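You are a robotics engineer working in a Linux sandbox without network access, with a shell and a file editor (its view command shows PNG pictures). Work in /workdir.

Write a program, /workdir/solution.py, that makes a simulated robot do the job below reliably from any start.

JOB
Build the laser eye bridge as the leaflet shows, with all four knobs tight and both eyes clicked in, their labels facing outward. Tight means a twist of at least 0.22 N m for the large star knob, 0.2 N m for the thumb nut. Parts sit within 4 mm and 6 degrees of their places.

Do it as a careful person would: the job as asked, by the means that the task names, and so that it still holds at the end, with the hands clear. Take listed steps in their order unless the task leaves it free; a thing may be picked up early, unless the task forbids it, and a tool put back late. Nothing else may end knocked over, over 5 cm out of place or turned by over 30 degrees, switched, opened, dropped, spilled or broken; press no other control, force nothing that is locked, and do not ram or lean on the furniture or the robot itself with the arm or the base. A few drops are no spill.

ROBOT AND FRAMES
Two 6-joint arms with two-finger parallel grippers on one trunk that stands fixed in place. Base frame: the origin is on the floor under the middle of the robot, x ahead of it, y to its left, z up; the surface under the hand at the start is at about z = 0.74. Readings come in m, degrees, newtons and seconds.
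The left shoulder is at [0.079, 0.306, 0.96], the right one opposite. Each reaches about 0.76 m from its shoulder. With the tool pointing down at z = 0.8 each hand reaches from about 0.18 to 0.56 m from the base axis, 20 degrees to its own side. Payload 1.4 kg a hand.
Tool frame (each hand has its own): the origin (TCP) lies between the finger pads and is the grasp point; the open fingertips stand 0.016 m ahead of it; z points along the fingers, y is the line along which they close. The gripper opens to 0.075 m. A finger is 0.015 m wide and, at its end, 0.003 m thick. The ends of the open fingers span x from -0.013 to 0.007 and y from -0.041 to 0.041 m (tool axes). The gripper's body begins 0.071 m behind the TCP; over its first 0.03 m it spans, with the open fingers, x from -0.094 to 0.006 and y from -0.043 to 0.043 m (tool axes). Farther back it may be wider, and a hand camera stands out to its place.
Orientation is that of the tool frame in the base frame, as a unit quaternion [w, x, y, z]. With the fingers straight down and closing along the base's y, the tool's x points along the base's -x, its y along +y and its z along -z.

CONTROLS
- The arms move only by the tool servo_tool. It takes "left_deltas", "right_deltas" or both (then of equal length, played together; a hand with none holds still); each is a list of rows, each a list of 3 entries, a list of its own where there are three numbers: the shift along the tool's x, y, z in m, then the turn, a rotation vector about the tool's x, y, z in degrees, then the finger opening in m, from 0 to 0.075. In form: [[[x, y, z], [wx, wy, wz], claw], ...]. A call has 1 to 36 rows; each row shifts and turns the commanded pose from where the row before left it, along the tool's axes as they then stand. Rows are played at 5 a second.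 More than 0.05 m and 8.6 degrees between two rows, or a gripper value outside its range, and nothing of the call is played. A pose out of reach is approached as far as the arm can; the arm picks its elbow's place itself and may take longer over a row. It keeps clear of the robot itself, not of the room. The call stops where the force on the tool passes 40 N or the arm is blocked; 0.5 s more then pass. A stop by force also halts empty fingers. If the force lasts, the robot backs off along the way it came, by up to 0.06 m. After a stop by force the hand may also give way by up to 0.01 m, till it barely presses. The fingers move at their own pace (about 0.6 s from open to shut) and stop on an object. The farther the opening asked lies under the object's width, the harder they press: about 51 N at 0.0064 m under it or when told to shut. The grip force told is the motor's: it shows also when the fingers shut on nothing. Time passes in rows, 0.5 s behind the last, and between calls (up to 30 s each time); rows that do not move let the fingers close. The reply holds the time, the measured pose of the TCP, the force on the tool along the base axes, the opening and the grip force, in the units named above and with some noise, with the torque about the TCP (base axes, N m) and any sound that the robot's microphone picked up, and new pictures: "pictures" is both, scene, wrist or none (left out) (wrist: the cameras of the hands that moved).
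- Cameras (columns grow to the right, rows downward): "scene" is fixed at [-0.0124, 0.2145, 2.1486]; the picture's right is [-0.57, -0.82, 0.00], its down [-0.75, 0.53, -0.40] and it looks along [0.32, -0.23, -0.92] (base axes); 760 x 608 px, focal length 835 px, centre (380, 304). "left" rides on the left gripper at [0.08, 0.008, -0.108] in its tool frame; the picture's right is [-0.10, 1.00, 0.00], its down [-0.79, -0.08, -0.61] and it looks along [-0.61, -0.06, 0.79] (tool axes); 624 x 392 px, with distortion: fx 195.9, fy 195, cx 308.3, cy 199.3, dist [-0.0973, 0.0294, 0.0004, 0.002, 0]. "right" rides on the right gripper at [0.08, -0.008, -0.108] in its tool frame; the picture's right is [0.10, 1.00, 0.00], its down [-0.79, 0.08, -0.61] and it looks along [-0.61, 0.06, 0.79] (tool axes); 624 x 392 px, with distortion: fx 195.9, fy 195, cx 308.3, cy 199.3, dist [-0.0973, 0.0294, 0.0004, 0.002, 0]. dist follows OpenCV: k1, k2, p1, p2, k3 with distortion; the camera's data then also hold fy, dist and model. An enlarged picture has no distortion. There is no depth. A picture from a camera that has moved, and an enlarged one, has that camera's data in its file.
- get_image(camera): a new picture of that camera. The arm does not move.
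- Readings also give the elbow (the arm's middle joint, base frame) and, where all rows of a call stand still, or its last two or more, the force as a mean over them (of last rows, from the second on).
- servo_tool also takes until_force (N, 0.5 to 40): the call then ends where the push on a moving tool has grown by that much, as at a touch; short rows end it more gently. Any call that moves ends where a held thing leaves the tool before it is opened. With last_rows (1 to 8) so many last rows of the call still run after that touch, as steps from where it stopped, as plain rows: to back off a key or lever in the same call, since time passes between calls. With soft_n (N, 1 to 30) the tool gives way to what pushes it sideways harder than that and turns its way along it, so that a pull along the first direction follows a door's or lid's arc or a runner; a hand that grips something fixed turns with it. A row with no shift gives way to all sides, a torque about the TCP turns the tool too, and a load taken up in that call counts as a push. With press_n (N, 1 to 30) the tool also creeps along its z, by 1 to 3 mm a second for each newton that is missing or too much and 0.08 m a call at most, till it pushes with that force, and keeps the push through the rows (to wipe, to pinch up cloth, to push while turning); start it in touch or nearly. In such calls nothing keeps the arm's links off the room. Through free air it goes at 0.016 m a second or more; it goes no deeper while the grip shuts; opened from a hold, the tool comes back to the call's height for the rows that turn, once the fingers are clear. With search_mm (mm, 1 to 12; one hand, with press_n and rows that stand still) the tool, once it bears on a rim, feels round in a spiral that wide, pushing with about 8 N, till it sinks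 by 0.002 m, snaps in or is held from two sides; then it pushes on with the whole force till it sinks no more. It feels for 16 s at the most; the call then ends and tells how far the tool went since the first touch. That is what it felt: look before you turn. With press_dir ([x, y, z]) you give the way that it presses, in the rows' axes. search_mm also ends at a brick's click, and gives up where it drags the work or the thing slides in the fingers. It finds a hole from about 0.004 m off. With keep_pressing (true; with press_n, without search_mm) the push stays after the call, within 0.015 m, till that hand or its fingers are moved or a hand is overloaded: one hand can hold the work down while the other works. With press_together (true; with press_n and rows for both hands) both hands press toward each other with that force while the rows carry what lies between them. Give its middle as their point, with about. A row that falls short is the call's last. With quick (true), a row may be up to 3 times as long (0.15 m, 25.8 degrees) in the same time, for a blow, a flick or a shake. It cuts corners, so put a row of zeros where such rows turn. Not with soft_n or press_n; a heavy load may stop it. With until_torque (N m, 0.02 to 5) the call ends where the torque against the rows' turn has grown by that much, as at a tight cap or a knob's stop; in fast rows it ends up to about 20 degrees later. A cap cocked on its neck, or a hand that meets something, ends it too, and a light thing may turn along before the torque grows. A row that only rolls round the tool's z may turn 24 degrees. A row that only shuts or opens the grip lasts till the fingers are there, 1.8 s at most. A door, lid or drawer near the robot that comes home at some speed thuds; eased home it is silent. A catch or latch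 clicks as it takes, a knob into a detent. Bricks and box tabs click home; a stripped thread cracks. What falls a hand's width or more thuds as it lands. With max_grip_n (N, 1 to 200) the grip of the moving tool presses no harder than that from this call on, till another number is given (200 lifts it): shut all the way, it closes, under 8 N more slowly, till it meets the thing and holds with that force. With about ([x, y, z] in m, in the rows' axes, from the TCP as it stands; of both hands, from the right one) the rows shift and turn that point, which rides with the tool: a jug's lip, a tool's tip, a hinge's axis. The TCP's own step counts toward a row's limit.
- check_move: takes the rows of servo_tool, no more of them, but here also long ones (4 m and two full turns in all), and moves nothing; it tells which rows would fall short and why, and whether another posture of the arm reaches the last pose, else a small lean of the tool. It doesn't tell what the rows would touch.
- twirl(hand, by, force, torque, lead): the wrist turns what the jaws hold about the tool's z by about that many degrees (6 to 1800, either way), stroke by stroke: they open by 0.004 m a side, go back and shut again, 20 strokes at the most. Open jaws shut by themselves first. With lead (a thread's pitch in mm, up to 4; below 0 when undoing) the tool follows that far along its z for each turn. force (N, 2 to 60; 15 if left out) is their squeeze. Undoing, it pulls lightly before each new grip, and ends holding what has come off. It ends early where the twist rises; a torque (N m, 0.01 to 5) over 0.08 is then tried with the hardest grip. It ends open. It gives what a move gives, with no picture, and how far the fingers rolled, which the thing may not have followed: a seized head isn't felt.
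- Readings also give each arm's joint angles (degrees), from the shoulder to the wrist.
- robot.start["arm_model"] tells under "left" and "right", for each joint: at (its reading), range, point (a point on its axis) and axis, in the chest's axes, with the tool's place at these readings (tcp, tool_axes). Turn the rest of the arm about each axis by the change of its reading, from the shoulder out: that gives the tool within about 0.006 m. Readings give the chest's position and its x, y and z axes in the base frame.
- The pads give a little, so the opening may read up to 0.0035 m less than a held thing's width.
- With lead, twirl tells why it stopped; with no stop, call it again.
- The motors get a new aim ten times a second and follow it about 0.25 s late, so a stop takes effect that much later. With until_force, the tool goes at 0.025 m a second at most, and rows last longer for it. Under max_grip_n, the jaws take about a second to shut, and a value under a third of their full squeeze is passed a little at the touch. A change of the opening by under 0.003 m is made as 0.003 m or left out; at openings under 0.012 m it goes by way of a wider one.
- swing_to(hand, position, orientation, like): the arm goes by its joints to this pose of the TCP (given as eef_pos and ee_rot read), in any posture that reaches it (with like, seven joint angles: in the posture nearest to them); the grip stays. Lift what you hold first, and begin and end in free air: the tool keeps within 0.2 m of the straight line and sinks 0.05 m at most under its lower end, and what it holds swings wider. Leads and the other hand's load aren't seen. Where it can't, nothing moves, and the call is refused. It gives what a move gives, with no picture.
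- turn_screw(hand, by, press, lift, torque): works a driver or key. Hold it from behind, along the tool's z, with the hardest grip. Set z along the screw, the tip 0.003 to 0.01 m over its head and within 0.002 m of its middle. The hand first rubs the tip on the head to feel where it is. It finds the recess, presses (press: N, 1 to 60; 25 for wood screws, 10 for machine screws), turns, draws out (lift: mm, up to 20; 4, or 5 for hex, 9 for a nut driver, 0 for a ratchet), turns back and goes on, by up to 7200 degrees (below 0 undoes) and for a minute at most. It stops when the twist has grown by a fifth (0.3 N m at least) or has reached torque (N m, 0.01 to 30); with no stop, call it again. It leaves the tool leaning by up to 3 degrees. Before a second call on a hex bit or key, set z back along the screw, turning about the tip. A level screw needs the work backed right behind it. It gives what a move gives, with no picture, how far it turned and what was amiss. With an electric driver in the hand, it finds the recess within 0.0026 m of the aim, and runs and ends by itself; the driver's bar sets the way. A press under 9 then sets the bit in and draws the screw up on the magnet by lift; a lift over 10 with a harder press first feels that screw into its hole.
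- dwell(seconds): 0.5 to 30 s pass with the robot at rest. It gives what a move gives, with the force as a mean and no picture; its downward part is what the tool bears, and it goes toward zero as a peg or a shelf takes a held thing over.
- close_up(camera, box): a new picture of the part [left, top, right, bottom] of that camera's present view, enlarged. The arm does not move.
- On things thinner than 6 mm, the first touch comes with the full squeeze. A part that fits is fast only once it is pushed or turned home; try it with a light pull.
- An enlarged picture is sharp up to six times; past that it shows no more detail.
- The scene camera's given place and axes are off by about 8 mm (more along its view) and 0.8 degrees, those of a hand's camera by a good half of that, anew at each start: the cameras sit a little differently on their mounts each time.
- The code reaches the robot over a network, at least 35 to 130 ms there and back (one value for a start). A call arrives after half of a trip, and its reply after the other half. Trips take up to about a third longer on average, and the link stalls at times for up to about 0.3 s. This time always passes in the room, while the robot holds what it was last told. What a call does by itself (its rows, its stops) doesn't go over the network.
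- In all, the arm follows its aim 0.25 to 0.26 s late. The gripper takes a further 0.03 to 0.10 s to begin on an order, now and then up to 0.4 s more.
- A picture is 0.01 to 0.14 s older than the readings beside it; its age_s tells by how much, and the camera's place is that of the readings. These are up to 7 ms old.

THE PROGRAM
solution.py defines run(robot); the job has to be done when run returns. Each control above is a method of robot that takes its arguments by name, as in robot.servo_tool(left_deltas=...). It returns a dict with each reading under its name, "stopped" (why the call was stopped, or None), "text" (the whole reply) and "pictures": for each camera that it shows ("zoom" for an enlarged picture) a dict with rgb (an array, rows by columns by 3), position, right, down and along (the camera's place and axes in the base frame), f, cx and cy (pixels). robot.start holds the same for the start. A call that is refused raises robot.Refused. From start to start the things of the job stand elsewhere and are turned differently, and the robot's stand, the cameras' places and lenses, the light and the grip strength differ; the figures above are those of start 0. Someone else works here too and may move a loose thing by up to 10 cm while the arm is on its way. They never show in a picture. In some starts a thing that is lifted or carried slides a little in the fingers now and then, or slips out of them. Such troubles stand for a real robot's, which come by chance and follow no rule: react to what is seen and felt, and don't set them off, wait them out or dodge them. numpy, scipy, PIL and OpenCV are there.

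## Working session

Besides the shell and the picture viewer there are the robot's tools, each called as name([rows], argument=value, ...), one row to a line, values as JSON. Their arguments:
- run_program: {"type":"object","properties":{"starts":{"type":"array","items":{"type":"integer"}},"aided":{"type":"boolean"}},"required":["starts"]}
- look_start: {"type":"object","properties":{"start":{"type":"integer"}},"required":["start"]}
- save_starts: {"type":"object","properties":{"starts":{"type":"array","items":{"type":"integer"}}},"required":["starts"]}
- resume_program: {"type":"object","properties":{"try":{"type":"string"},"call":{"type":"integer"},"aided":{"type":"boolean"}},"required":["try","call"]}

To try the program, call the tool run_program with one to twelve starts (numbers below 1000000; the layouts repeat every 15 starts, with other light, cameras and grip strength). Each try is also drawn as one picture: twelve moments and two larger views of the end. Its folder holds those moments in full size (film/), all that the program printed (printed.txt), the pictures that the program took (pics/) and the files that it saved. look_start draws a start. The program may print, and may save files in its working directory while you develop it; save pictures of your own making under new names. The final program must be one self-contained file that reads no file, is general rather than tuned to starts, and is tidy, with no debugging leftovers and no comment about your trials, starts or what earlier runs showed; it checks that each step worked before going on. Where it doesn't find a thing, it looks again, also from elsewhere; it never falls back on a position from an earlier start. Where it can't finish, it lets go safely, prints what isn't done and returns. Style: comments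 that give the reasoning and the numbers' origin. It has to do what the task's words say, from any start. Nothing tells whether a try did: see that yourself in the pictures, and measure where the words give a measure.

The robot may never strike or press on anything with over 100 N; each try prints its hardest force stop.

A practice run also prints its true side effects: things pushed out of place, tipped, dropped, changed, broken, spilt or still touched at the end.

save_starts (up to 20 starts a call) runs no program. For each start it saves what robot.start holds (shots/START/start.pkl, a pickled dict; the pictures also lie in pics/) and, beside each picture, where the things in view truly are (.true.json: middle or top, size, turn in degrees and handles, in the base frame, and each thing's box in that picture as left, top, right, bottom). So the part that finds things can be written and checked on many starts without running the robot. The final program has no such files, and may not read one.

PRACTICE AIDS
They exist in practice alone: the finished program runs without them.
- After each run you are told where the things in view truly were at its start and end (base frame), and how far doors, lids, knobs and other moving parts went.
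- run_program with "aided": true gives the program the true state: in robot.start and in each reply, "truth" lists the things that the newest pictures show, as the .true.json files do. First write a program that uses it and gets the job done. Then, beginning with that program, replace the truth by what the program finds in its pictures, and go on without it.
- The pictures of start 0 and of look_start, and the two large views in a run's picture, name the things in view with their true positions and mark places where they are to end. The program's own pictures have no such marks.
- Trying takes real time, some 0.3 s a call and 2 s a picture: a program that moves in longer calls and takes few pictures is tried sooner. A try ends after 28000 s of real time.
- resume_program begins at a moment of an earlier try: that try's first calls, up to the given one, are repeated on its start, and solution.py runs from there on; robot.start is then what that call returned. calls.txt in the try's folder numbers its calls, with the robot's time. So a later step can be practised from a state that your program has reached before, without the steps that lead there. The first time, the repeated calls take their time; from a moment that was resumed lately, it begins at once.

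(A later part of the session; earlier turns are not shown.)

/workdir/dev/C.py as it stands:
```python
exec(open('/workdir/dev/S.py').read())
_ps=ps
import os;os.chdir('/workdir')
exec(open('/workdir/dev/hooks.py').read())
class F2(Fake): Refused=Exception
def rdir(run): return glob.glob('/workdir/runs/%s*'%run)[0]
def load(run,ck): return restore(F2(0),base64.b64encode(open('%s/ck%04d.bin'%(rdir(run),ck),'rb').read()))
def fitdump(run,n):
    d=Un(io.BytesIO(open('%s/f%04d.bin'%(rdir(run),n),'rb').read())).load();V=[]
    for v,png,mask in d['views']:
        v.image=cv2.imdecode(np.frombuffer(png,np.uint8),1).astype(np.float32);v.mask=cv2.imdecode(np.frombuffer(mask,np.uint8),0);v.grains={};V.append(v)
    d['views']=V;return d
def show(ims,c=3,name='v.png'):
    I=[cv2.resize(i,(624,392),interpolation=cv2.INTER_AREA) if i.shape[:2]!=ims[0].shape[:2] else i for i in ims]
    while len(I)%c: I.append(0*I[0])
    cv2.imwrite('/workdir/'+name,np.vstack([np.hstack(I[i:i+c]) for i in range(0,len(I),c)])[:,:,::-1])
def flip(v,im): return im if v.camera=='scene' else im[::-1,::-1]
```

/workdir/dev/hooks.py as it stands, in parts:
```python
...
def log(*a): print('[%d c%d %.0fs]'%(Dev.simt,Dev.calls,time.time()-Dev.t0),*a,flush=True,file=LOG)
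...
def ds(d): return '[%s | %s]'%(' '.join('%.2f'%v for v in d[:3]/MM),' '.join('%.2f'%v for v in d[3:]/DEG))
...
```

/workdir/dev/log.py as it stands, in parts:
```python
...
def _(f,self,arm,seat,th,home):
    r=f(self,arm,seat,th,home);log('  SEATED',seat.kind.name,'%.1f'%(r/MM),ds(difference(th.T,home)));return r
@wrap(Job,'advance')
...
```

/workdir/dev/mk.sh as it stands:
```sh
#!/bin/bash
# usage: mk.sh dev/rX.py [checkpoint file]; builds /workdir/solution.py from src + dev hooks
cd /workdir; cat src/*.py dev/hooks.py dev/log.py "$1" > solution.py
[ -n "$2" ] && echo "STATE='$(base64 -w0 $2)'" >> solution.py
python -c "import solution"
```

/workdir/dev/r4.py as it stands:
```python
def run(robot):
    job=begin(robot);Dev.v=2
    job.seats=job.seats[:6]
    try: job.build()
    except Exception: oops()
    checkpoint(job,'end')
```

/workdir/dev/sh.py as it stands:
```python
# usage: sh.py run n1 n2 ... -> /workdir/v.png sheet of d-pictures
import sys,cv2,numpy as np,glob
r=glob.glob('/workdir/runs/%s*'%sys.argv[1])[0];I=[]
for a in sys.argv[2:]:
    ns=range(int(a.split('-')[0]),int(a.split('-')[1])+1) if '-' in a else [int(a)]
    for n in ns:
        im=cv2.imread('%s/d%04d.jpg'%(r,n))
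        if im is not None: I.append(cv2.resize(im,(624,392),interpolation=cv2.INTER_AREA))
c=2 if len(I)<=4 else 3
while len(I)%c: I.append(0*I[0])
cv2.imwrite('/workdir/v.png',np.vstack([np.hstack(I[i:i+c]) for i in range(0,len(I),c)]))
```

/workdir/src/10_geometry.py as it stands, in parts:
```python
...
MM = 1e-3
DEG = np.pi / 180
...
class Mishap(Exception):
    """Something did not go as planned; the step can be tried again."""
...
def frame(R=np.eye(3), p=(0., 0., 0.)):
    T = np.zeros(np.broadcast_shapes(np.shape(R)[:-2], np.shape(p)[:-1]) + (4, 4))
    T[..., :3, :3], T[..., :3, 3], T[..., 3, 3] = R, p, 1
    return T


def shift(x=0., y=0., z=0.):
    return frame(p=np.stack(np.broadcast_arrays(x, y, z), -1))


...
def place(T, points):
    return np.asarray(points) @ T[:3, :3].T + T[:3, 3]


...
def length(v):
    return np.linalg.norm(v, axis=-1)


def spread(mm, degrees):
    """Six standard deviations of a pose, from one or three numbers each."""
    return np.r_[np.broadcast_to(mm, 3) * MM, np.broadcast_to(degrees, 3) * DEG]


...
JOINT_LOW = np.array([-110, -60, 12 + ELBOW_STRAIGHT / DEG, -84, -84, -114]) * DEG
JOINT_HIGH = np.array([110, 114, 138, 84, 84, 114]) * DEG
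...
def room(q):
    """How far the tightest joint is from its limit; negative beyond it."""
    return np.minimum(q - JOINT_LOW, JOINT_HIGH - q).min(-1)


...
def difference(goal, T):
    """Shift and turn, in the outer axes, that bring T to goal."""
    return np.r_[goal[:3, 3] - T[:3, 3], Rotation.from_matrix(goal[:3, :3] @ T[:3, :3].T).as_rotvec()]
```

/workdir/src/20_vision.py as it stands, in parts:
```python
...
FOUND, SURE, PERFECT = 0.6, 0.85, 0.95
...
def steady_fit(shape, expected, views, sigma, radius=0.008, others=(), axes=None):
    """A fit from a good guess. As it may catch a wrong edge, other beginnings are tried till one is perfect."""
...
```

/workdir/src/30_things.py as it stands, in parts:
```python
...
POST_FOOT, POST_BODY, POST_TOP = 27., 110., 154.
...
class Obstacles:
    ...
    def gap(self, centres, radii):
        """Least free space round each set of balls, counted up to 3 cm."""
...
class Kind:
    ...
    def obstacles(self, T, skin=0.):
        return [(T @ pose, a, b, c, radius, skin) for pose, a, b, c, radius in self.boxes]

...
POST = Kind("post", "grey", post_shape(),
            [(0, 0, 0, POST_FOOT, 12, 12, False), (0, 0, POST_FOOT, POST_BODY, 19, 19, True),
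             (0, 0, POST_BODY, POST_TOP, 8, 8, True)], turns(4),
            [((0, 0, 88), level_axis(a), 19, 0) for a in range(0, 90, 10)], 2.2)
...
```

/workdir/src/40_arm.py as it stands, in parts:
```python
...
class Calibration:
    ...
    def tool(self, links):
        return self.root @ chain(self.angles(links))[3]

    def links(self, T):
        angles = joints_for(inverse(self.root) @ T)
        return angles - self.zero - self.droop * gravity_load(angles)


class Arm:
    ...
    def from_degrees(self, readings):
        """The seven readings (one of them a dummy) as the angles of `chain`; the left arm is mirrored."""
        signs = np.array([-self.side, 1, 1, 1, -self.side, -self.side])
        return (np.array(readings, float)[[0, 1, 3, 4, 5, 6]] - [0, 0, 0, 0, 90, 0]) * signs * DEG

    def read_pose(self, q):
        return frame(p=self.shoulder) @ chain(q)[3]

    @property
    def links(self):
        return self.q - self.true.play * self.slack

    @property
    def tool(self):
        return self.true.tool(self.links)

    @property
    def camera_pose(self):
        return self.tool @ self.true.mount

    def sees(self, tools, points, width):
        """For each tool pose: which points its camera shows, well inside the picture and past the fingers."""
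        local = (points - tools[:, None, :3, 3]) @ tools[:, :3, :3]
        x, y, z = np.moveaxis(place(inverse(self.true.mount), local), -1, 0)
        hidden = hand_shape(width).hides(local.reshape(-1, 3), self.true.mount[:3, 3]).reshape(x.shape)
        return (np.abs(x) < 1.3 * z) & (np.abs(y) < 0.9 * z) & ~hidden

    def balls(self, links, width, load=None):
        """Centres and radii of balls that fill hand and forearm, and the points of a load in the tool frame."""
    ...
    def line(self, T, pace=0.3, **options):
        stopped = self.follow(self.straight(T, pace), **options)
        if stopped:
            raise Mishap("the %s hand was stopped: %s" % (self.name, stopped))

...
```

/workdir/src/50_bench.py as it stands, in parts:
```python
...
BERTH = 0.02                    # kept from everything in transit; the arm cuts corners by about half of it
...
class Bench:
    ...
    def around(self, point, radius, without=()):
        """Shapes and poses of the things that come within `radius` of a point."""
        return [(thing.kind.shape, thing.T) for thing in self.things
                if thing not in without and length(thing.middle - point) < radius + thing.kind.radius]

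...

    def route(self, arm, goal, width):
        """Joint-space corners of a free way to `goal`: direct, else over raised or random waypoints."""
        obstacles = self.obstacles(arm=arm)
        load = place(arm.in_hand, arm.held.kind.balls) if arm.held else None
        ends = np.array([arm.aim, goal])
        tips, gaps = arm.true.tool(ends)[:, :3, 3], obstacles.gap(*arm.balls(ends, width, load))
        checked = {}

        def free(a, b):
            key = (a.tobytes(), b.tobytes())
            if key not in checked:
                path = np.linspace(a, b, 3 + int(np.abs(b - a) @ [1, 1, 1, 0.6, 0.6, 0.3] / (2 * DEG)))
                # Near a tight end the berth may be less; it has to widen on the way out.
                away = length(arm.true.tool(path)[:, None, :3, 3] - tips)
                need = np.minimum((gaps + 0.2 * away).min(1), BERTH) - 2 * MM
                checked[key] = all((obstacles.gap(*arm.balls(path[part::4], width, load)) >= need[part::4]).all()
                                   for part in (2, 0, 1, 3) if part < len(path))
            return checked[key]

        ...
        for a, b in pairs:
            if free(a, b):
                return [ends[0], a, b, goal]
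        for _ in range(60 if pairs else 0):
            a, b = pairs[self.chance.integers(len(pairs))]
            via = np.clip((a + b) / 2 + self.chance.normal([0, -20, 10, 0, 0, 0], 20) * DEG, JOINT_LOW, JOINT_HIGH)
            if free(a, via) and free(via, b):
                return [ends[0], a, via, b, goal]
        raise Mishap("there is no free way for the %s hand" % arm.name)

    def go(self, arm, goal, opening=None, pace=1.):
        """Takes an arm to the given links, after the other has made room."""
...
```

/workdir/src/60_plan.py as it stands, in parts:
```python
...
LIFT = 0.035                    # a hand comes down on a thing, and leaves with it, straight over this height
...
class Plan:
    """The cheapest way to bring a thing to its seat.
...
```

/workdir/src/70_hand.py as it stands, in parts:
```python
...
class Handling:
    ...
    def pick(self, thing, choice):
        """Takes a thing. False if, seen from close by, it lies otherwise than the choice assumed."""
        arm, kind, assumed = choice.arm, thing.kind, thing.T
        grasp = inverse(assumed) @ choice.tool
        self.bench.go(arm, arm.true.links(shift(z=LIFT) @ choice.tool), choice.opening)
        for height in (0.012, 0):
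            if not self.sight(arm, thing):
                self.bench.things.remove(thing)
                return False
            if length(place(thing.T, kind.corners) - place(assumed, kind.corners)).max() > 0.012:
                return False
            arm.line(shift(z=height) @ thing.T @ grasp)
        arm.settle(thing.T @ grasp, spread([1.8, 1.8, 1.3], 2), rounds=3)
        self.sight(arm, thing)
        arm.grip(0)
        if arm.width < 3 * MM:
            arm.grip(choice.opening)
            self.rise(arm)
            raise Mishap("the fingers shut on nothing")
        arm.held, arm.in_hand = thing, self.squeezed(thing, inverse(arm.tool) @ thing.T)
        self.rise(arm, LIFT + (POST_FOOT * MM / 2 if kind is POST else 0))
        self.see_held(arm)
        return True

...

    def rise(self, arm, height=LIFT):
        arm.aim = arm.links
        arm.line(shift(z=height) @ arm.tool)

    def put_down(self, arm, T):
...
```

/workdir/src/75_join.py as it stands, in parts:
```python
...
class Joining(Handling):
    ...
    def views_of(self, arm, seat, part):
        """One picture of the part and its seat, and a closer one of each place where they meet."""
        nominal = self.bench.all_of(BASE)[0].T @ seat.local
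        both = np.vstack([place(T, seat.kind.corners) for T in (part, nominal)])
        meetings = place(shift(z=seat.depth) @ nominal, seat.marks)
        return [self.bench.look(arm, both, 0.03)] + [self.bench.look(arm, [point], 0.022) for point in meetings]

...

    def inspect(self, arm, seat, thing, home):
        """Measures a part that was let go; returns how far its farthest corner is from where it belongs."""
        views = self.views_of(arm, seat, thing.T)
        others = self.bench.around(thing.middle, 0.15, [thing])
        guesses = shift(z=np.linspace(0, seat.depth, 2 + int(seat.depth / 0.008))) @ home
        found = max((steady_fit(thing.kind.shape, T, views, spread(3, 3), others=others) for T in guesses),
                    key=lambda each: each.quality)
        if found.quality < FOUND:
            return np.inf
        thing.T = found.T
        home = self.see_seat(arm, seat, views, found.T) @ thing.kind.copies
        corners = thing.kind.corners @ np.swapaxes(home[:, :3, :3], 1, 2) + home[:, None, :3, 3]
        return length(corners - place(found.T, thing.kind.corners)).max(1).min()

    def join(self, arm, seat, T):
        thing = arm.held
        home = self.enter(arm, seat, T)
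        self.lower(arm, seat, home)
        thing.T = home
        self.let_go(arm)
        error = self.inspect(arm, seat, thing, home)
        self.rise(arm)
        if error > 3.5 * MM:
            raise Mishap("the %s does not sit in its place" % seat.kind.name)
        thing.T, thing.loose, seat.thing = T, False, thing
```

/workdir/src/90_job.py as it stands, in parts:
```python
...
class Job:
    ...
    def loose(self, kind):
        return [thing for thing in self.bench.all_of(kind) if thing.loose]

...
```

View /workdir/v.png

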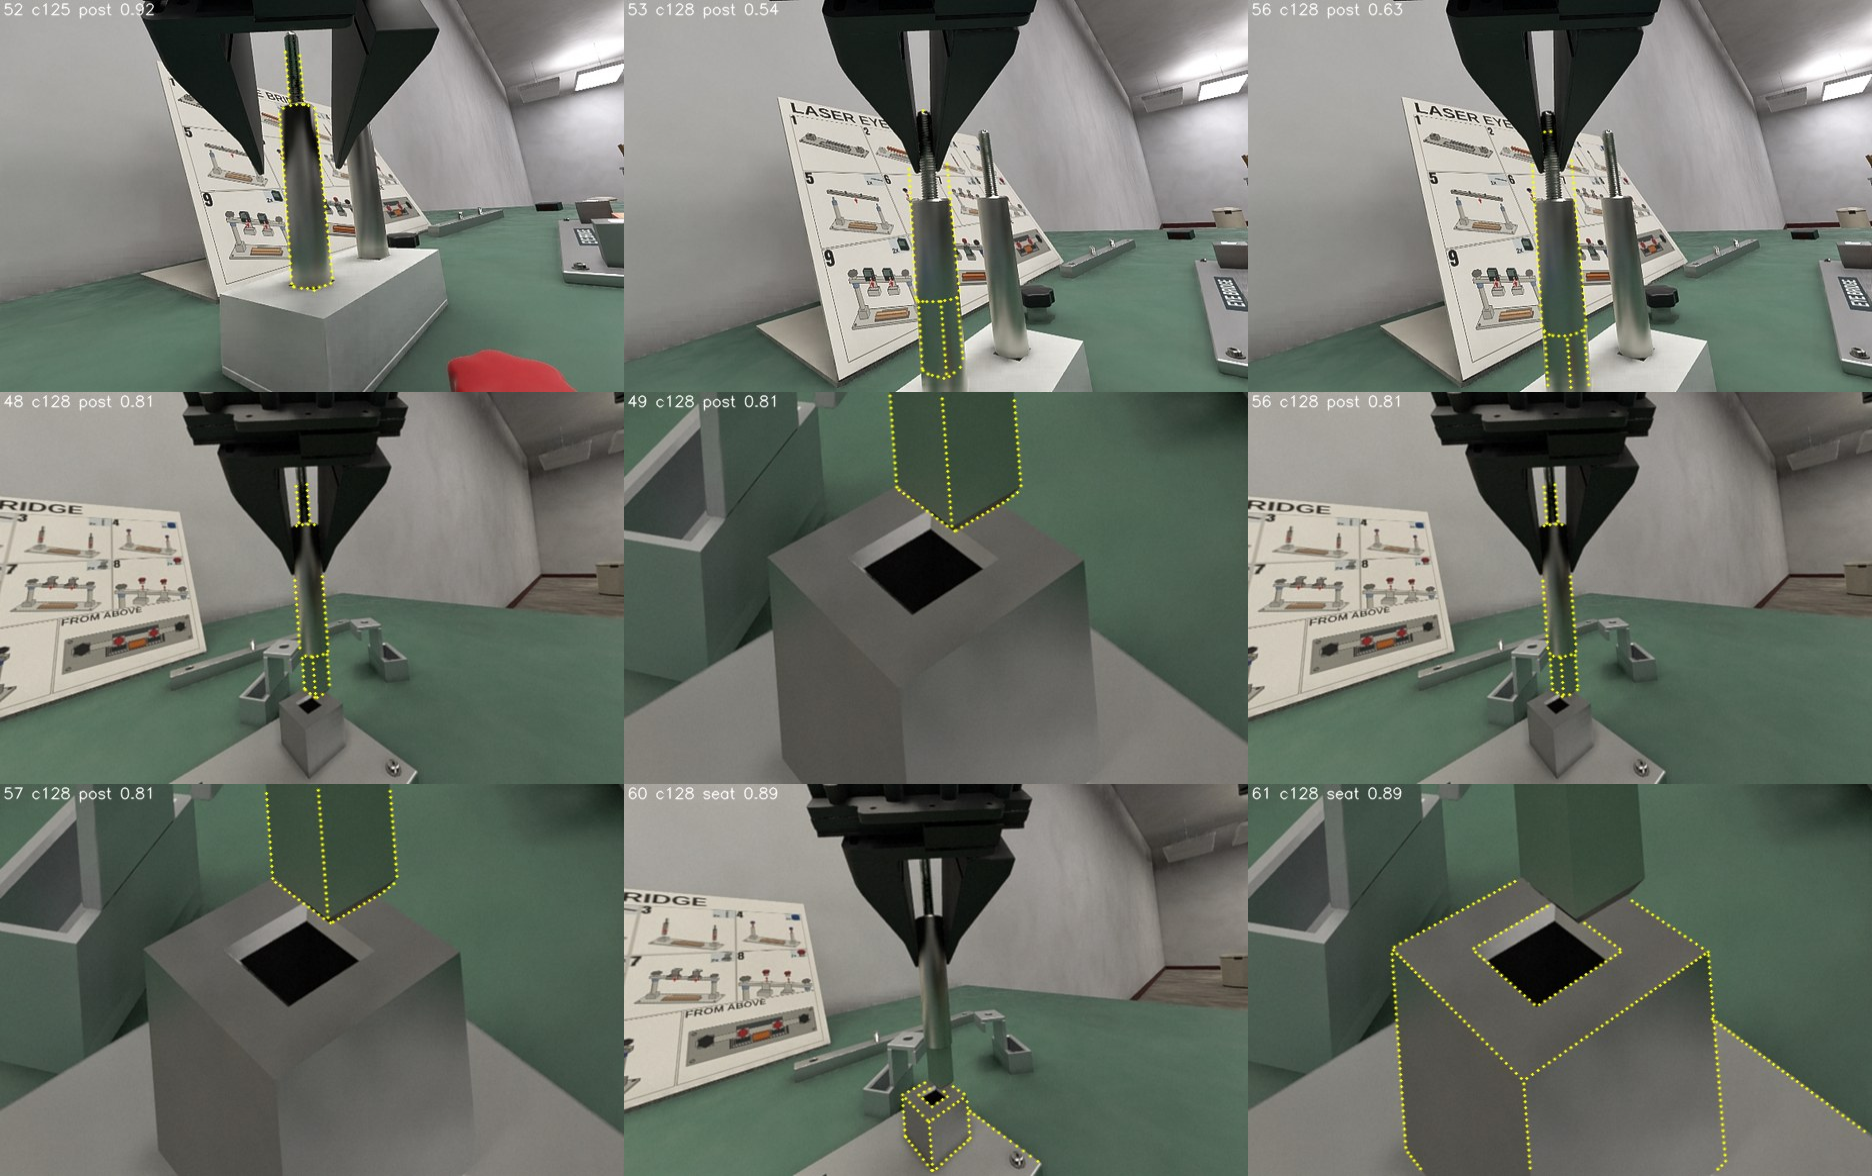

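```bash
cd /workdir; cat > dev/t17.py <<'E'
exec(open('/workdir/dev/C.py').read())
job=load('019_start2',144);b=job.bench
th=[t for t in job.loose(POST)][0];c=Plan(b,th,job.seats[2]).pick();arm=c.arm
goal=arm.true.links(shift(z=LIFT)@c.tool);ob=b.obstacles(arm=arm)
print(arm.aim/DEG,goal/DEG,arm.width)
for l in (arm.aim,goal):
    print('gap',ob.gap(*arm.balls(l,arm.width))/MM)
    for up,back in [(0, 0), (7, 0), (15, 0), (15, 20), (28, 0), (28, 25), (42, 15)]:
        v=np.clip(l+np.array([0,-up-back,back,up,0,0])*DEG,np.minimum(l,JOINT_LOW),np.maximum(l,JOINT_HIGH));path=np.linspace(l,v,12)
        print(up,back,(ob.gap(*arm.balls(path,arm.width))/MM).round(0),(arm.true.tool(v)[:3,3]-arm.true.tool(l)[:3,3])/MM)
E
python dev/t17.py
```

```text
[-46.09  45.52  78.23  -1.21 -10.74  -6.67] [-3.31 44.08 74.09 22.34  3.83  6.28] 0.0306
gap 9.910840693116189
0 0 [10. 10. 10. 10. 10. 10. 10. 10. 10. 10. 10. 10.] [0. 0. 0.]
7 0 [10. 10. 10. 11. 11. 12. 13. 15. 18. 21. 25. 29.] [-10.8   10.33  51.28]
15 0 [10. 10. 11. 14. 20. 28. 30. 30. 30. 30. 30. 30.] [-28.35  27.56 107.2 ]
15 20 [10. 11. 12. 25. 30. 30. 30. 30. 30. 30. 30. 30.] [-88.41  89.12 140.24]
28 0 [10. 11. 18. 30. 30. 30. 30. 30. 30. 30. 30. 30.] [-67.83  67.04 189.24]
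28 25 [10. 11. 29. 30. 30. 30. 30. 30. 30. 30. 30. 30.] [-147.3   149.02  200.1 ]
42 15 [10. 14. 30. 30. 30. 30. 30. 30. 30. 30. 30. 30.] [-171.39  173.    256.68]
gap 6.701336488127708
0 0 [7. 7. 7. 7. 7. 7. 7. 7. 7. 7. 7. 7.] [0. 0. 0.]
7 0 [ 7. 10. 11. 11. 11. 10. 10. 10. 11. 13. 17. 20.] [-18.63   0.89  51.31]
15 0 [ 7. 11. 10. 10. 12. 19. 28. 30. 30. 30. 30. 30.] [-47.4    2.34 106.7 ]
15 20 [ 7. 10. 13. 23. 30. 30. 30. 30. 30. 30. 30. 30.] [-134.18    7.09  136.97]
28 0 [ 7. 11. 11. 24. 30. 30. 30. 30. 30. 30. 30. 30.] [-109.72    5.59  186.6 ]
28 25 [ 7. 10. 25. 30. 30. 30. 30. 30. 30. 30. 30. 30.] [-223.91   11.93  193.76]
42 15 [ 7. 11. 30. 30. 30. 30. 30. 30. 30. 30. 30. 30.] [-263.77   14.    247.83]
```

```bash
cd /workdir; python - <<'E'
p='src/50_bench.py';s=open(p).read()
s=s.replace('''                need = np.minimum((gaps + 0.2 * away).min(1), BERTH) - 2 * MM
''','''                need = np.minimum((gaps + 0.2 * np.maximum(away - 0.02, 0)).min(1), berth) - 2 * MM
''')
s=s.replace('''    def route(self, arm, goal, width):''','''    def route(self, arm, goal, width, berth=BERTH):''')
s=s.replace('''        raise Mishap("there is no free way for the %s hand" % arm.name)
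''','''        if berth > BERTH / 3:
            return self.route(arm, goal, width, berth / 2)
        raise Mishap("there is no free way for the %s hand" % arm.name)
''')
open(p,'w').write(s)
p='src/70_hand.py';s=open(p).read()
s=s.replace('''        self.bench.go(arm, arm.true.links(shift(z=LIFT) @ choice.tool), choice.opening)
''','''        self.bench.go(arm, self.above(arm, choice.tool, choice.opening), choice.opening)
''')
s=s.replace('''        self.rise(arm, LIFT + (POST_FOOT * MM / 2 if kind is POST else 0))
''','''        self.rise(arm)
''')
s=s.replace('''    def rise(self, arm, height=LIFT):
        arm.aim = arm.links
        arm.line(shift(z=height) @ arm.tool)
''','''    def above(self, arm, tool, width):
        """The lowest posture straight over `tool` in which hand and load are clear of everything."""
        links = arm.true.links(shift(z=np.arange(0.01, 0.13, 0.005)) @ tool)
        links = links[:max(1, np.argmax(np.r_[room(links), -1] < -2 * DEG))]
        gaps = self.bench.obstacles().gap(*arm.balls(links, width, arm.load))
        return links[np.argmax(np.minimum(gaps, 0.8 * BERTH) + 1e-6 * (np.arange(len(links)) >= 5))]

    def rise(self, arm):
        arm.aim = arm.links
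        arm.line(arm.true.tool(self.above(arm, arm.tool, arm.width)))
''')
open(p,'w').write(s)
p='src/40_arm.py';s=open(p).read()
s=s.replace('''    def sees(self, tools''','''    @property
    def load(self):
        """Points on the held thing, in the tool frame."""
        return place(self.in_hand, self.held.kind.balls) if self.held else None

    def sees(self, tools''')
open(p,'w').write(s)
p='src/50_bench.py';s=open(p).read()
s=s.replace('''        obstacles = self.obstacles(arm=arm)
        load = place(arm.in_hand, arm.held.kind.balls) if arm.held else None
''','''        obstacles, load = self.obstacles(arm=arm), arm.load
''')
open(p,'w').write(s)
E
cat > dev/lg.sh <<'E'
#!/bin/bash
# lg.sh RUN [level] [from-pattern]
f=$(ls -d /workdir/runs/$1*|head -1)/log.txt
case ${2:-0} in 0) P='fit |grip |  go |line |settle |measure|picked True|^  [A-Z ]';; 1) P='fit |grip |  go |line |settle |^  [A-Z ]';; 2) P='fit |^  [A-Z ]';; *) P='zzzz';; esac
sed -n "/${3:-checkpoint}/,\$p" $f | grep -Ev "$P" | sed -E 's/^\[([0-9]+) (c[0-9]+) [0-9]+s\] +/\1 \2 /; s/ +/ /g' | cut -c1-170
E
chmod +x dev/lg.sh; dev/mk.sh dev/r4.py runs/019_start2/ck0144.bin
```

```text
(no output)
```

resume_program(try="019_start2", call=144)

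```text
start 2: the program ran to its end; ended at 307 s after 74 calls; force stops 0; side effects: none; picture: runs/020_start2/film.png
truly, at the start (base frame, m): cross bar middle [0.675, -0.198, 0.754], turned 86.0 degrees; bridge post middle [0.63, 0.32, 0.823], turned -90.0 degrees; height spacer middle [0.357, 0.082, 0.749], turned -174.0 degrees; sensor hanger middle [0.536, -0.247, 0.769], turned -32.0 degrees; bridge post middle [0.63, 0.26, 0.823], turned -90.0 degrees; height spacer middle [0.604, 0.416, 0.749], turned 30.0 degrees; sensor hanger middle [0.564, -0.13, 0.769], turned 123.0 degrees; reflector strip middle [0.389, -0.473, 0.748], turned 136.0 degrees; large star knob middle [0.486, 0.276, 0.753], turned -149.0 degrees; thumb nut middle [0.432, 0.082, 0.753], turned 0.0 degrees; laser eye middle [0.237, -0.171, 0.748], turned 25.0 degrees; large star knob middle [0.535, 0.358, 0.753], turned -169.0 degrees; thumb nut middle [0.562, 0.231, 0.753], turned 74.0 degrees; laser eye middle [0.356, -0.147, 0.748], turned 157.0 degrees
truly, at the end (base frame, m): cross bar middle [0.675, -0.198, 0.754], turned 86.0 degrees; bridge post middle [0.505, -0.125, 0.827], turned -90.0 degrees; height spacer middle [0.506, -0.125, 0.87], turned 152.0 degrees; sensor hanger middle [0.536, -0.247, 0.769], turned -32.0 degrees; bridge post middle [0.505, 0.125, 0.827], turned -90.0 degrees; height spacer middle [0.604, 0.416, 0.749], turned 30.0 degrees; sensor hanger middle [0.564, -0.13, 0.769], turned 123.0 degrees; reflector strip middle [0.483, 0.0, 0.756], turned -90.0 degrees; large star knob middle [0.486, 0.276, 0.753], turned -149.0 degrees; thumb nut middle [0.432, 0.082, 0.753], turned 0.0 degrees; laser eye middle [0.237, -0.171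, 0.748], turned 25.0 degrees; large star knob middle [0.535, 0.358, 0.753], turned -169.0 degrees; thumb nut middle [0.562, 0.231, 0.753], turned 74.0 degrees; laser eye middle [0.356, -0.147, 0.748], turned 157.0 degrees; leaflet middle [0.839, 0.109, 0.873], turned -86.0 degrees
<run_path>.Mishap: the spacer does not sit in its place
```

```bash
cd /workdir; dev/lg.sh 020 1; grep 'fit spacer' runs/020_start2/log.txt | tail -8 | cut -c1-120
```

```text
214 c144 === checkpoint 144 post
214 c144 PICK post [626.24 263.92 814.99] left cost 1.2 tilt 40 open 37 pinch [-0. -0. 88.]
228 c154 picked True moved [1.19 -0.10 -1.64 | 0.35 1.04 9.78] in hand pinch [-0.32 -0.53 86.74]
228 c154 === checkpoint 154 post held
232 c157 measure: part-home [-12.62 -2.23 34.54 | 0.30 1.06 -0.70] depth 25.9 seat-nominal [1.75 2.01 1.08 | 0.02 -0.05 0.37]
240 c166 measure: part-home [2.30 0.83 31.65 | -0.78 -0.43 0.26] depth 25.9 seat-nominal [0.46 0.16 0.68 | 0.00 -0.05 0.15]
243 c171 measure: part-home [1.60 -0.72 29.92 | -1.24 -2.37 0.40] depth 25.9 seat-nominal [0.57 -0.04 1.50 | 0.02 -0.03 0.10]
247 c176 measure: part-home [1.22 -0.73 30.20 | -0.39 -0.57 0.58] depth 25.9 seat-nominal [0.53 -0.56 0.99 | 0.00 -0.04 0.05]
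250 c179 measure: part-home [-0.96 0.03 19.20 | 0.08 2.31 0.68] depth 25.9 seat-nominal [0.51 -0.35 1.23 | 0.03 -0.01 0.00]
259 c187 SEATED post 1.4 [-1.05 0.21 -0.88 | -0.03 0.74 -0.32]
262 c188 === checkpoint 188 spacer
262 c188 PICK spacer [352.1 85.55 750.5 ] right cost 0.8 tilt 25 open 41 pinch [ 0. 0. 13.]
286 c200 picked True moved [0.89 1.09 -1.61 | 0.01 0.25 2.09] in hand pinch [ 0.12 0.17 12.27]
286 c200 === checkpoint 200 spacer held
290 c203 measure: part-home [-10.50 1.38 51.11 | -0.08 0.20 0.47] depth 44.0 seat-nominal [-0.38 -0.65 2.04 | 0.01 0.00 0.01]
293 c207 measure: part-home [-0.21 0.23 48.48 | 0.44 -0.37 -0.48] depth 44.0 seat-nominal [0.21 -1.12 2.18 | 0.01 0.00 -0.00]
296 c210 measure: part-home [-0.70 -0.02 36.44 | -0.05 1.13 -0.68] depth 44.0 seat-nominal [0.45 -1.75 1.46 | 0.01 0.01 0.00]
303 c217 SEATED spacer 3.5 [1.26 0.57 -0.62 | 0.03 0.18 0.42]
Traceback (most recent call last):
<run_path>.Mishap: the spacer does not sit in its place
307 c218 === checkpoint 218 end
[296 c210 216s]     fit spacer q 0.97 n 242 [0.03 0.07 -0.07 | 0.10 0.05 -0.07] pic 155
[303 c217 223s]     fit spacer q 0.89 n 151 [1.26 0.57 -0.62 | 0.03 0.18 0.42] pic 159
[303 c217 223s]     fit spacer q 0.88 n 153 [1.13 0.53 -7.87 | 0.07 0.22 0.49] pic 161
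[303 c217 223s]     fit spacer q 0.27 n 66 [4.47 -5.31 5.03 | 2.87 2.75 -0.03] pic 163
[303 c217 223s]     fit spacer q 0.28 n 72 [2.45 -6.27 -1.51 | 2.52 2.94 -0.07] pic 165
[303 c217 224s]     fit spacer q 0.23 n 69 [0.23 -7.03 -7.51 | 3.41 1.95 -0.10] pic 167
[303 c217 224s]     fit spacer q 0.13 n 41 [-2.98 6.53 -1.34 | -0.80 -0.20 0.04] pic 169
[303 c217 224s]     fit spacer q 0.06 n 20 [0.76 -1.14 0.24 | 1.21 -0.41 0.02] pic 171
```

```bash
cd /workdir; python - <<'E'
p='src/75_join.py';s=open(p).read()
i=s.index('    def inspect(');j=s.index('    def join(')
s=s[:i]+'''    def inspect(self, arm, seat, thing, home):
        """Measures a part that was let go. True if it is down on its seat."""
        views = self.views_of(arm, seat, thing.T)
        others = self.bench.around(thing.middle, 0.15, [thing])
        fits = []
        for height in np.linspace(0, seat.depth, 2 + int(seat.depth / 0.008)):
            fits.append(steady_fit(thing.kind.shape, shift(z=height) @ home, views, spread(1.5, 2), others=others))
            if fits[-1].quality > SURE:
                break
        found = max(fits, key=lambda each: each.quality)
        if found.quality < FOUND:
            return False
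        thing.T = found.T
        errors = place(found.T, seat.marks) - place(home, seat.marks)
        return (errors[:, 2].max() < 2.5 * MM and length(errors[:, :2]).max() < 4 * MM
                and found.T[:3, 2] @ home[:3, 2] > np.cos(4 * DEG))

'''+s[j:]
s=s.replace('''        error = self.inspect(arm, seat, thing, home)
        self.rise(arm)
        if error > 3.5 * MM:''','''        seated = self.inspect(arm, seat, thing, home)
        self.rise(arm)
        if not seated:''')
open(p,'w').write(s)
p='dev/log.py';s=open(p).read()
s=s.replace("'%.1f'%(r/MM),ds(difference(th.T,home))","r,ds(difference(th.T,home))")
open(p,'w').write(s)
E
dev/mk.sh dev/r4.py runs/020_start2/ck0200.bin; head -3 runs/020_start2/calls.txt | cut -c1-150; tail -2 runs/020_start2/calls.txt | cut -c1-150
```

```text
1 1.0 s swing_to
2 2.0 s swing_to
3 2.0 s get_image
217 303.7 s close_up
218 307.1 s servo_tool
```

resume_program(try="020_start2", call=200)

```text
start 2: the program ran to its end; ended at 423 s after 124 calls; force stops 0; side effects: none; picture: runs/021_start2/film.png
truly, at the start (base frame, m): cross bar middle [0.675, -0.198, 0.754], turned 86.0 degrees; bridge post middle [0.63, 0.32, 0.823], turned -90.0 degrees; height spacer middle [0.357, 0.082, 0.749], turned -174.0 degrees; sensor hanger middle [0.536, -0.247, 0.769], turned -32.0 degrees; bridge post middle [0.63, 0.26, 0.823], turned -90.0 degrees; height spacer middle [0.604, 0.416, 0.749], turned 30.0 degrees; sensor hanger middle [0.564, -0.13, 0.769], turned 123.0 degrees; reflector strip middle [0.389, -0.473, 0.748], turned 136.0 degrees; large star knob middle [0.486, 0.276, 0.753], turned -149.0 degrees; thumb nut middle [0.432, 0.082, 0.753], turned 0.0 degrees; laser eye middle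 [0.237, -0.171, 0.748], turned 25.0 degrees; large star knob middle [0.535, 0.358, 0.753], turned -169.0 degrees; thumb nut middle [0.562, 0.231, 0.753], turned 74.0 degrees; laser eye middle [0.356, -0.147, 0.748], turned 157.0 degrees
truly, at the end (base frame, m): cross bar middle [0.505, 0.001, 0.893], turned 90.0 degrees; bridge post middle [0.505, -0.125, 0.827], turned -90.0 degrees; height spacer middle [0.506, -0.125, 0.87], turned 152.0 degrees; sensor hanger middle [0.536, -0.247, 0.769], turned -32.0 degrees; bridge post middle [0.505, 0.125, 0.827], turned -90.0 degrees; height spacer middle [0.506, 0.125, 0.87], turned 1.0 degrees; sensor hanger middle [0.564, -0.13, 0.769], turned 123.0 degrees; reflector strip middle [0.483, 0.0, 0.756], turned -90.0 degrees; large star knob middle [0.486, 0.276, 0.753], turned -149.0 degrees; thumb nut middle [0.432, 0.082, 0.753], turned 0.0 degrees; laser eye middle [0.237, -0.171, 0.748], turned 25.0 degrees; large star knob middle [0.535, 0.358, 0.753], turned -169.0 degrees; thumb nut middle [0.562, 0.231, 0.753], turned 74.0 degrees; laser eye middle [0.356, -0.147, 0.748], turned 157.0 degrees; leaflet middle [0.839, 0.109, 0.873], turned -86.0 degrees
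```

```bash
cd /workdir; dev/lg.sh 021 1; ls runs/021_start2/ck*
```

```text
286 c200 === checkpoint 200 spacer held
290 c203 measure: part-home [-10.27 1.48 51.06 | -0.09 0.19 0.43] depth 44.0 seat-nominal [-0.78 -0.37 1.94 | 0.00 0.00 0.01]
293 c207 measure: part-home [-0.55 1.00 48.75 | -0.11 -0.70 0.79] depth 44.0 seat-nominal [0.26 -0.66 2.00 | 0.00 -0.00 -0.00]
298 c214 measure: part-home [1.47 0.19 47.66 | -0.40 -0.59 0.87] depth 44.0 seat-nominal [-0.97 -0.71 1.11 | 0.00 0.00 -0.00]
303 c220 measure: part-home [0.02 0.05 45.30 | -0.24 -0.28 0.55] depth 44.0 seat-nominal [-0.52 -0.67 2.75 | 0.01 0.00 -0.00]
304 c223 measure: part-home [0.32 0.17 48.55 | -0.14 -0.70 0.61] depth 44.0 seat-nominal [-0.48 -1.09 2.62 | 0.01 0.00 -0.00]
307 c226 measure: part-home [0.07 0.31 37.74 | -0.61 0.41 0.40] depth 44.0 seat-nominal [0.08 -1.34 1.29 | 0.01 0.00 -0.00]
314 c233 SEATED spacer True [1.25 0.97 0.24 | -0.07 0.23 0.06]
318 c234 === checkpoint 234 spacer
318 c234 PICK spacer [599.88 419.79 750.91] left cost 1.1 tilt 35 open 41 pinch [ 0. 0. 13.]
334 c245 picked True moved [0.22 -1.18 -2.38 | -0.06 0.16 -0.02] in hand pinch [ 0.25 0.03 12.73]
334 c245 === checkpoint 245 spacer held
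338 c248 measure: part-home [-9.28 -2.61 49.91 | 0.26 0.65 -0.11] depth 44.0 seat-nominal [0.28 2.63 0.41 | -0.01 0.01 0.01]
340 c251 measure: part-home [1.23 1.37 46.73 | -0.25 -0.33 0.03] depth 44.0 seat-nominal [-0.79 0.48 1.33 | -0.02 0.01 -0.01]
343 c256 measure: part-home [0.47 -0.31 48.85 | -0.80 -0.50 -0.17] depth 44.0 seat-nominal [-0.73 0.97 1.69 | -0.01 0.01 -0.00]
346 c259 measure: part-home [-1.27 0.26 40.88 | -0.38 0.62 -0.25] depth 44.0 seat-nominal [1.91 -0.36 0.35 | -0.02 0.01 -0.02]
353 c266 SEATED spacer True [-0.35 0.98 1.10 | 0.00 -0.17 0.10]
356 c267 === checkpoint 267 cross bar
356 c267 PICK cross bar [ 671.3 -195.38 746.85] right cost 2.8 tilt 45 open 26 pinch [-45. -0. 28.]
374 c278 picked True moved [4.29 -3.47 -0.04 | -0.08 -1.77 1.59] in hand pinch [-43.79 0.51 28.31]
374 c278 === checkpoint 278 cross bar held
378 c282 measure: part-home [-12.46 1.34 30.27 | -0.05 1.42 0.26] depth 26.0 seat-nominal [2.60 -1.83 2.41 | 0.03 0.00 -0.17]
385 c289 measure: part-home [2.33 1.54 29.78 | 0.15 -0.43 -0.02] depth 26.0 seat-nominal [1.54 -0.90 2.15 | 0.02 -0.01 -0.08]
389 c293 measure: part-home [-0.14 -1.38 29.60 | -0.05 -0.06 0.08] depth 26.0 seat-nominal [2.39 -1.43 2.78 | 0.04 0.02 -0.14]
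394 c299 measure: part-home [2.00 0.86 29.78 | 0.41 0.27 0.75] depth 26.0 seat-nominal [0.68 -0.95 3.00 | 0.02 -0.01 -1.06]
402 c307 measure: part-home [-0.92 -1.24 31.37 | 0.68 1.16 -0.98] depth 26.0 seat-nominal [1.94 -1.33 2.43 | -0.00 0.00 -0.42]
411 c315 measure: part-home [6.66 -5.14 18.39 | -0.58 -2.18 0.08] depth 26.0 seat-nominal [1.44 -0.61 2.08 | 0.03 0.00 -0.20]
420 c323 SEATED cross bar True [0.20 1.54 -1.17 | 0.11 -0.52 0.68]
422 c324 === checkpoint 324 end
runs/021_start2/ck0200.bin
runs/021_start2/ck0234.bin
runs/021_start2/ck0245.bin
runs/021_start2/ck0267.bin
runs/021_start2/ck0278.bin
runs/021_start2/ck0324.bin
```

```bash
cd /workdir; grep -E 'c(299|315) .*fit' runs/021_start2/log.txt | cut -c1-110
```

```text
[394 c299 164s]     fit cross bar q 0.77 n 742 [0.34 1.47 -0.22 | -0.05 0.20 -0.00] pic 295
[394 c299 164s]     fit cross bar q 0.78 n 745 [0.35 1.55 -0.23 | -0.05 0.22 -0.01] pic 298
[394 c299 164s]     fit cross bar q 0.78 n 745 [1.22 0.34 -0.18 | -0.04 0.18 -0.00] pic 301
[394 c299 165s]     fit cross bar q 0.72 n 702 [2.82 0.91 0.20 | 1.65 -3.27 1.06] pic 304
[394 c299 165s]     fit cross bar q 0.67 n 626 [3.25 -0.78 -3.47 | -1.05 16.55 1.09] pic 307
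[394 c299 165s]     fit cross bar q 0.76 n 736 [3.45 0.92 -1.53 | 2.68 -7.21 0.05] pic 310
[394 c299 165s]     fit seat q 0.80 n 547 [2.21 -1.62 3.00 | 0.03 -0.01 -0.21] pic 313
[394 c299 166s]     fit seat q 0.79 n 246 [-1.53 0.66 -0.00 | -0.00 -0.00 -0.84] pic 316
[411 c315 185s]     fit cross bar q 0.78 n 809 [-0.21 -0.07 -0.07 | -0.12 -0.18 0.30] pic 343
[411 c315 186s]     fit cross bar q 0.78 n 808 [-0.21 -0.07 -0.08 | -0.12 -0.18 0.30] pic 346
[411 c315 186s]     fit cross bar q 0.77 n 787 [-2.44 4.85 1.46 | -0.10 -0.49 0.35] pic 349
[411 c315 186s]     fit cross bar q 0.62 n 645 [2.26 -1.71 0.85 | 1.55 -2.14 1.39] pic 352
[411 c315 187s]     fit cross bar q 0.83 n 482 [1.62 -0.20 1.96 | -1.53 -0.03 0.28] pic 355
[411 c315 187s]     fit cross bar q 0.29 n 301 [-0.50 -0.66 0.56 | 0.74 3.86 -0.96] pic 358
[411 c315 187s]     fit seat q 0.75 n 454 [1.83 -0.97 2.08 | 0.04 0.00 -0.16] pic 361
[411 c315 187s]     fit seat q 0.80 n 194 [-0.39 0.37 -0.00 | -0.01 0.00 -0.04] pic 364
```

```bash
cd /workdir; python dev/sh.py 021 298-300 313-315 355-357
```

```text
(no output)
```

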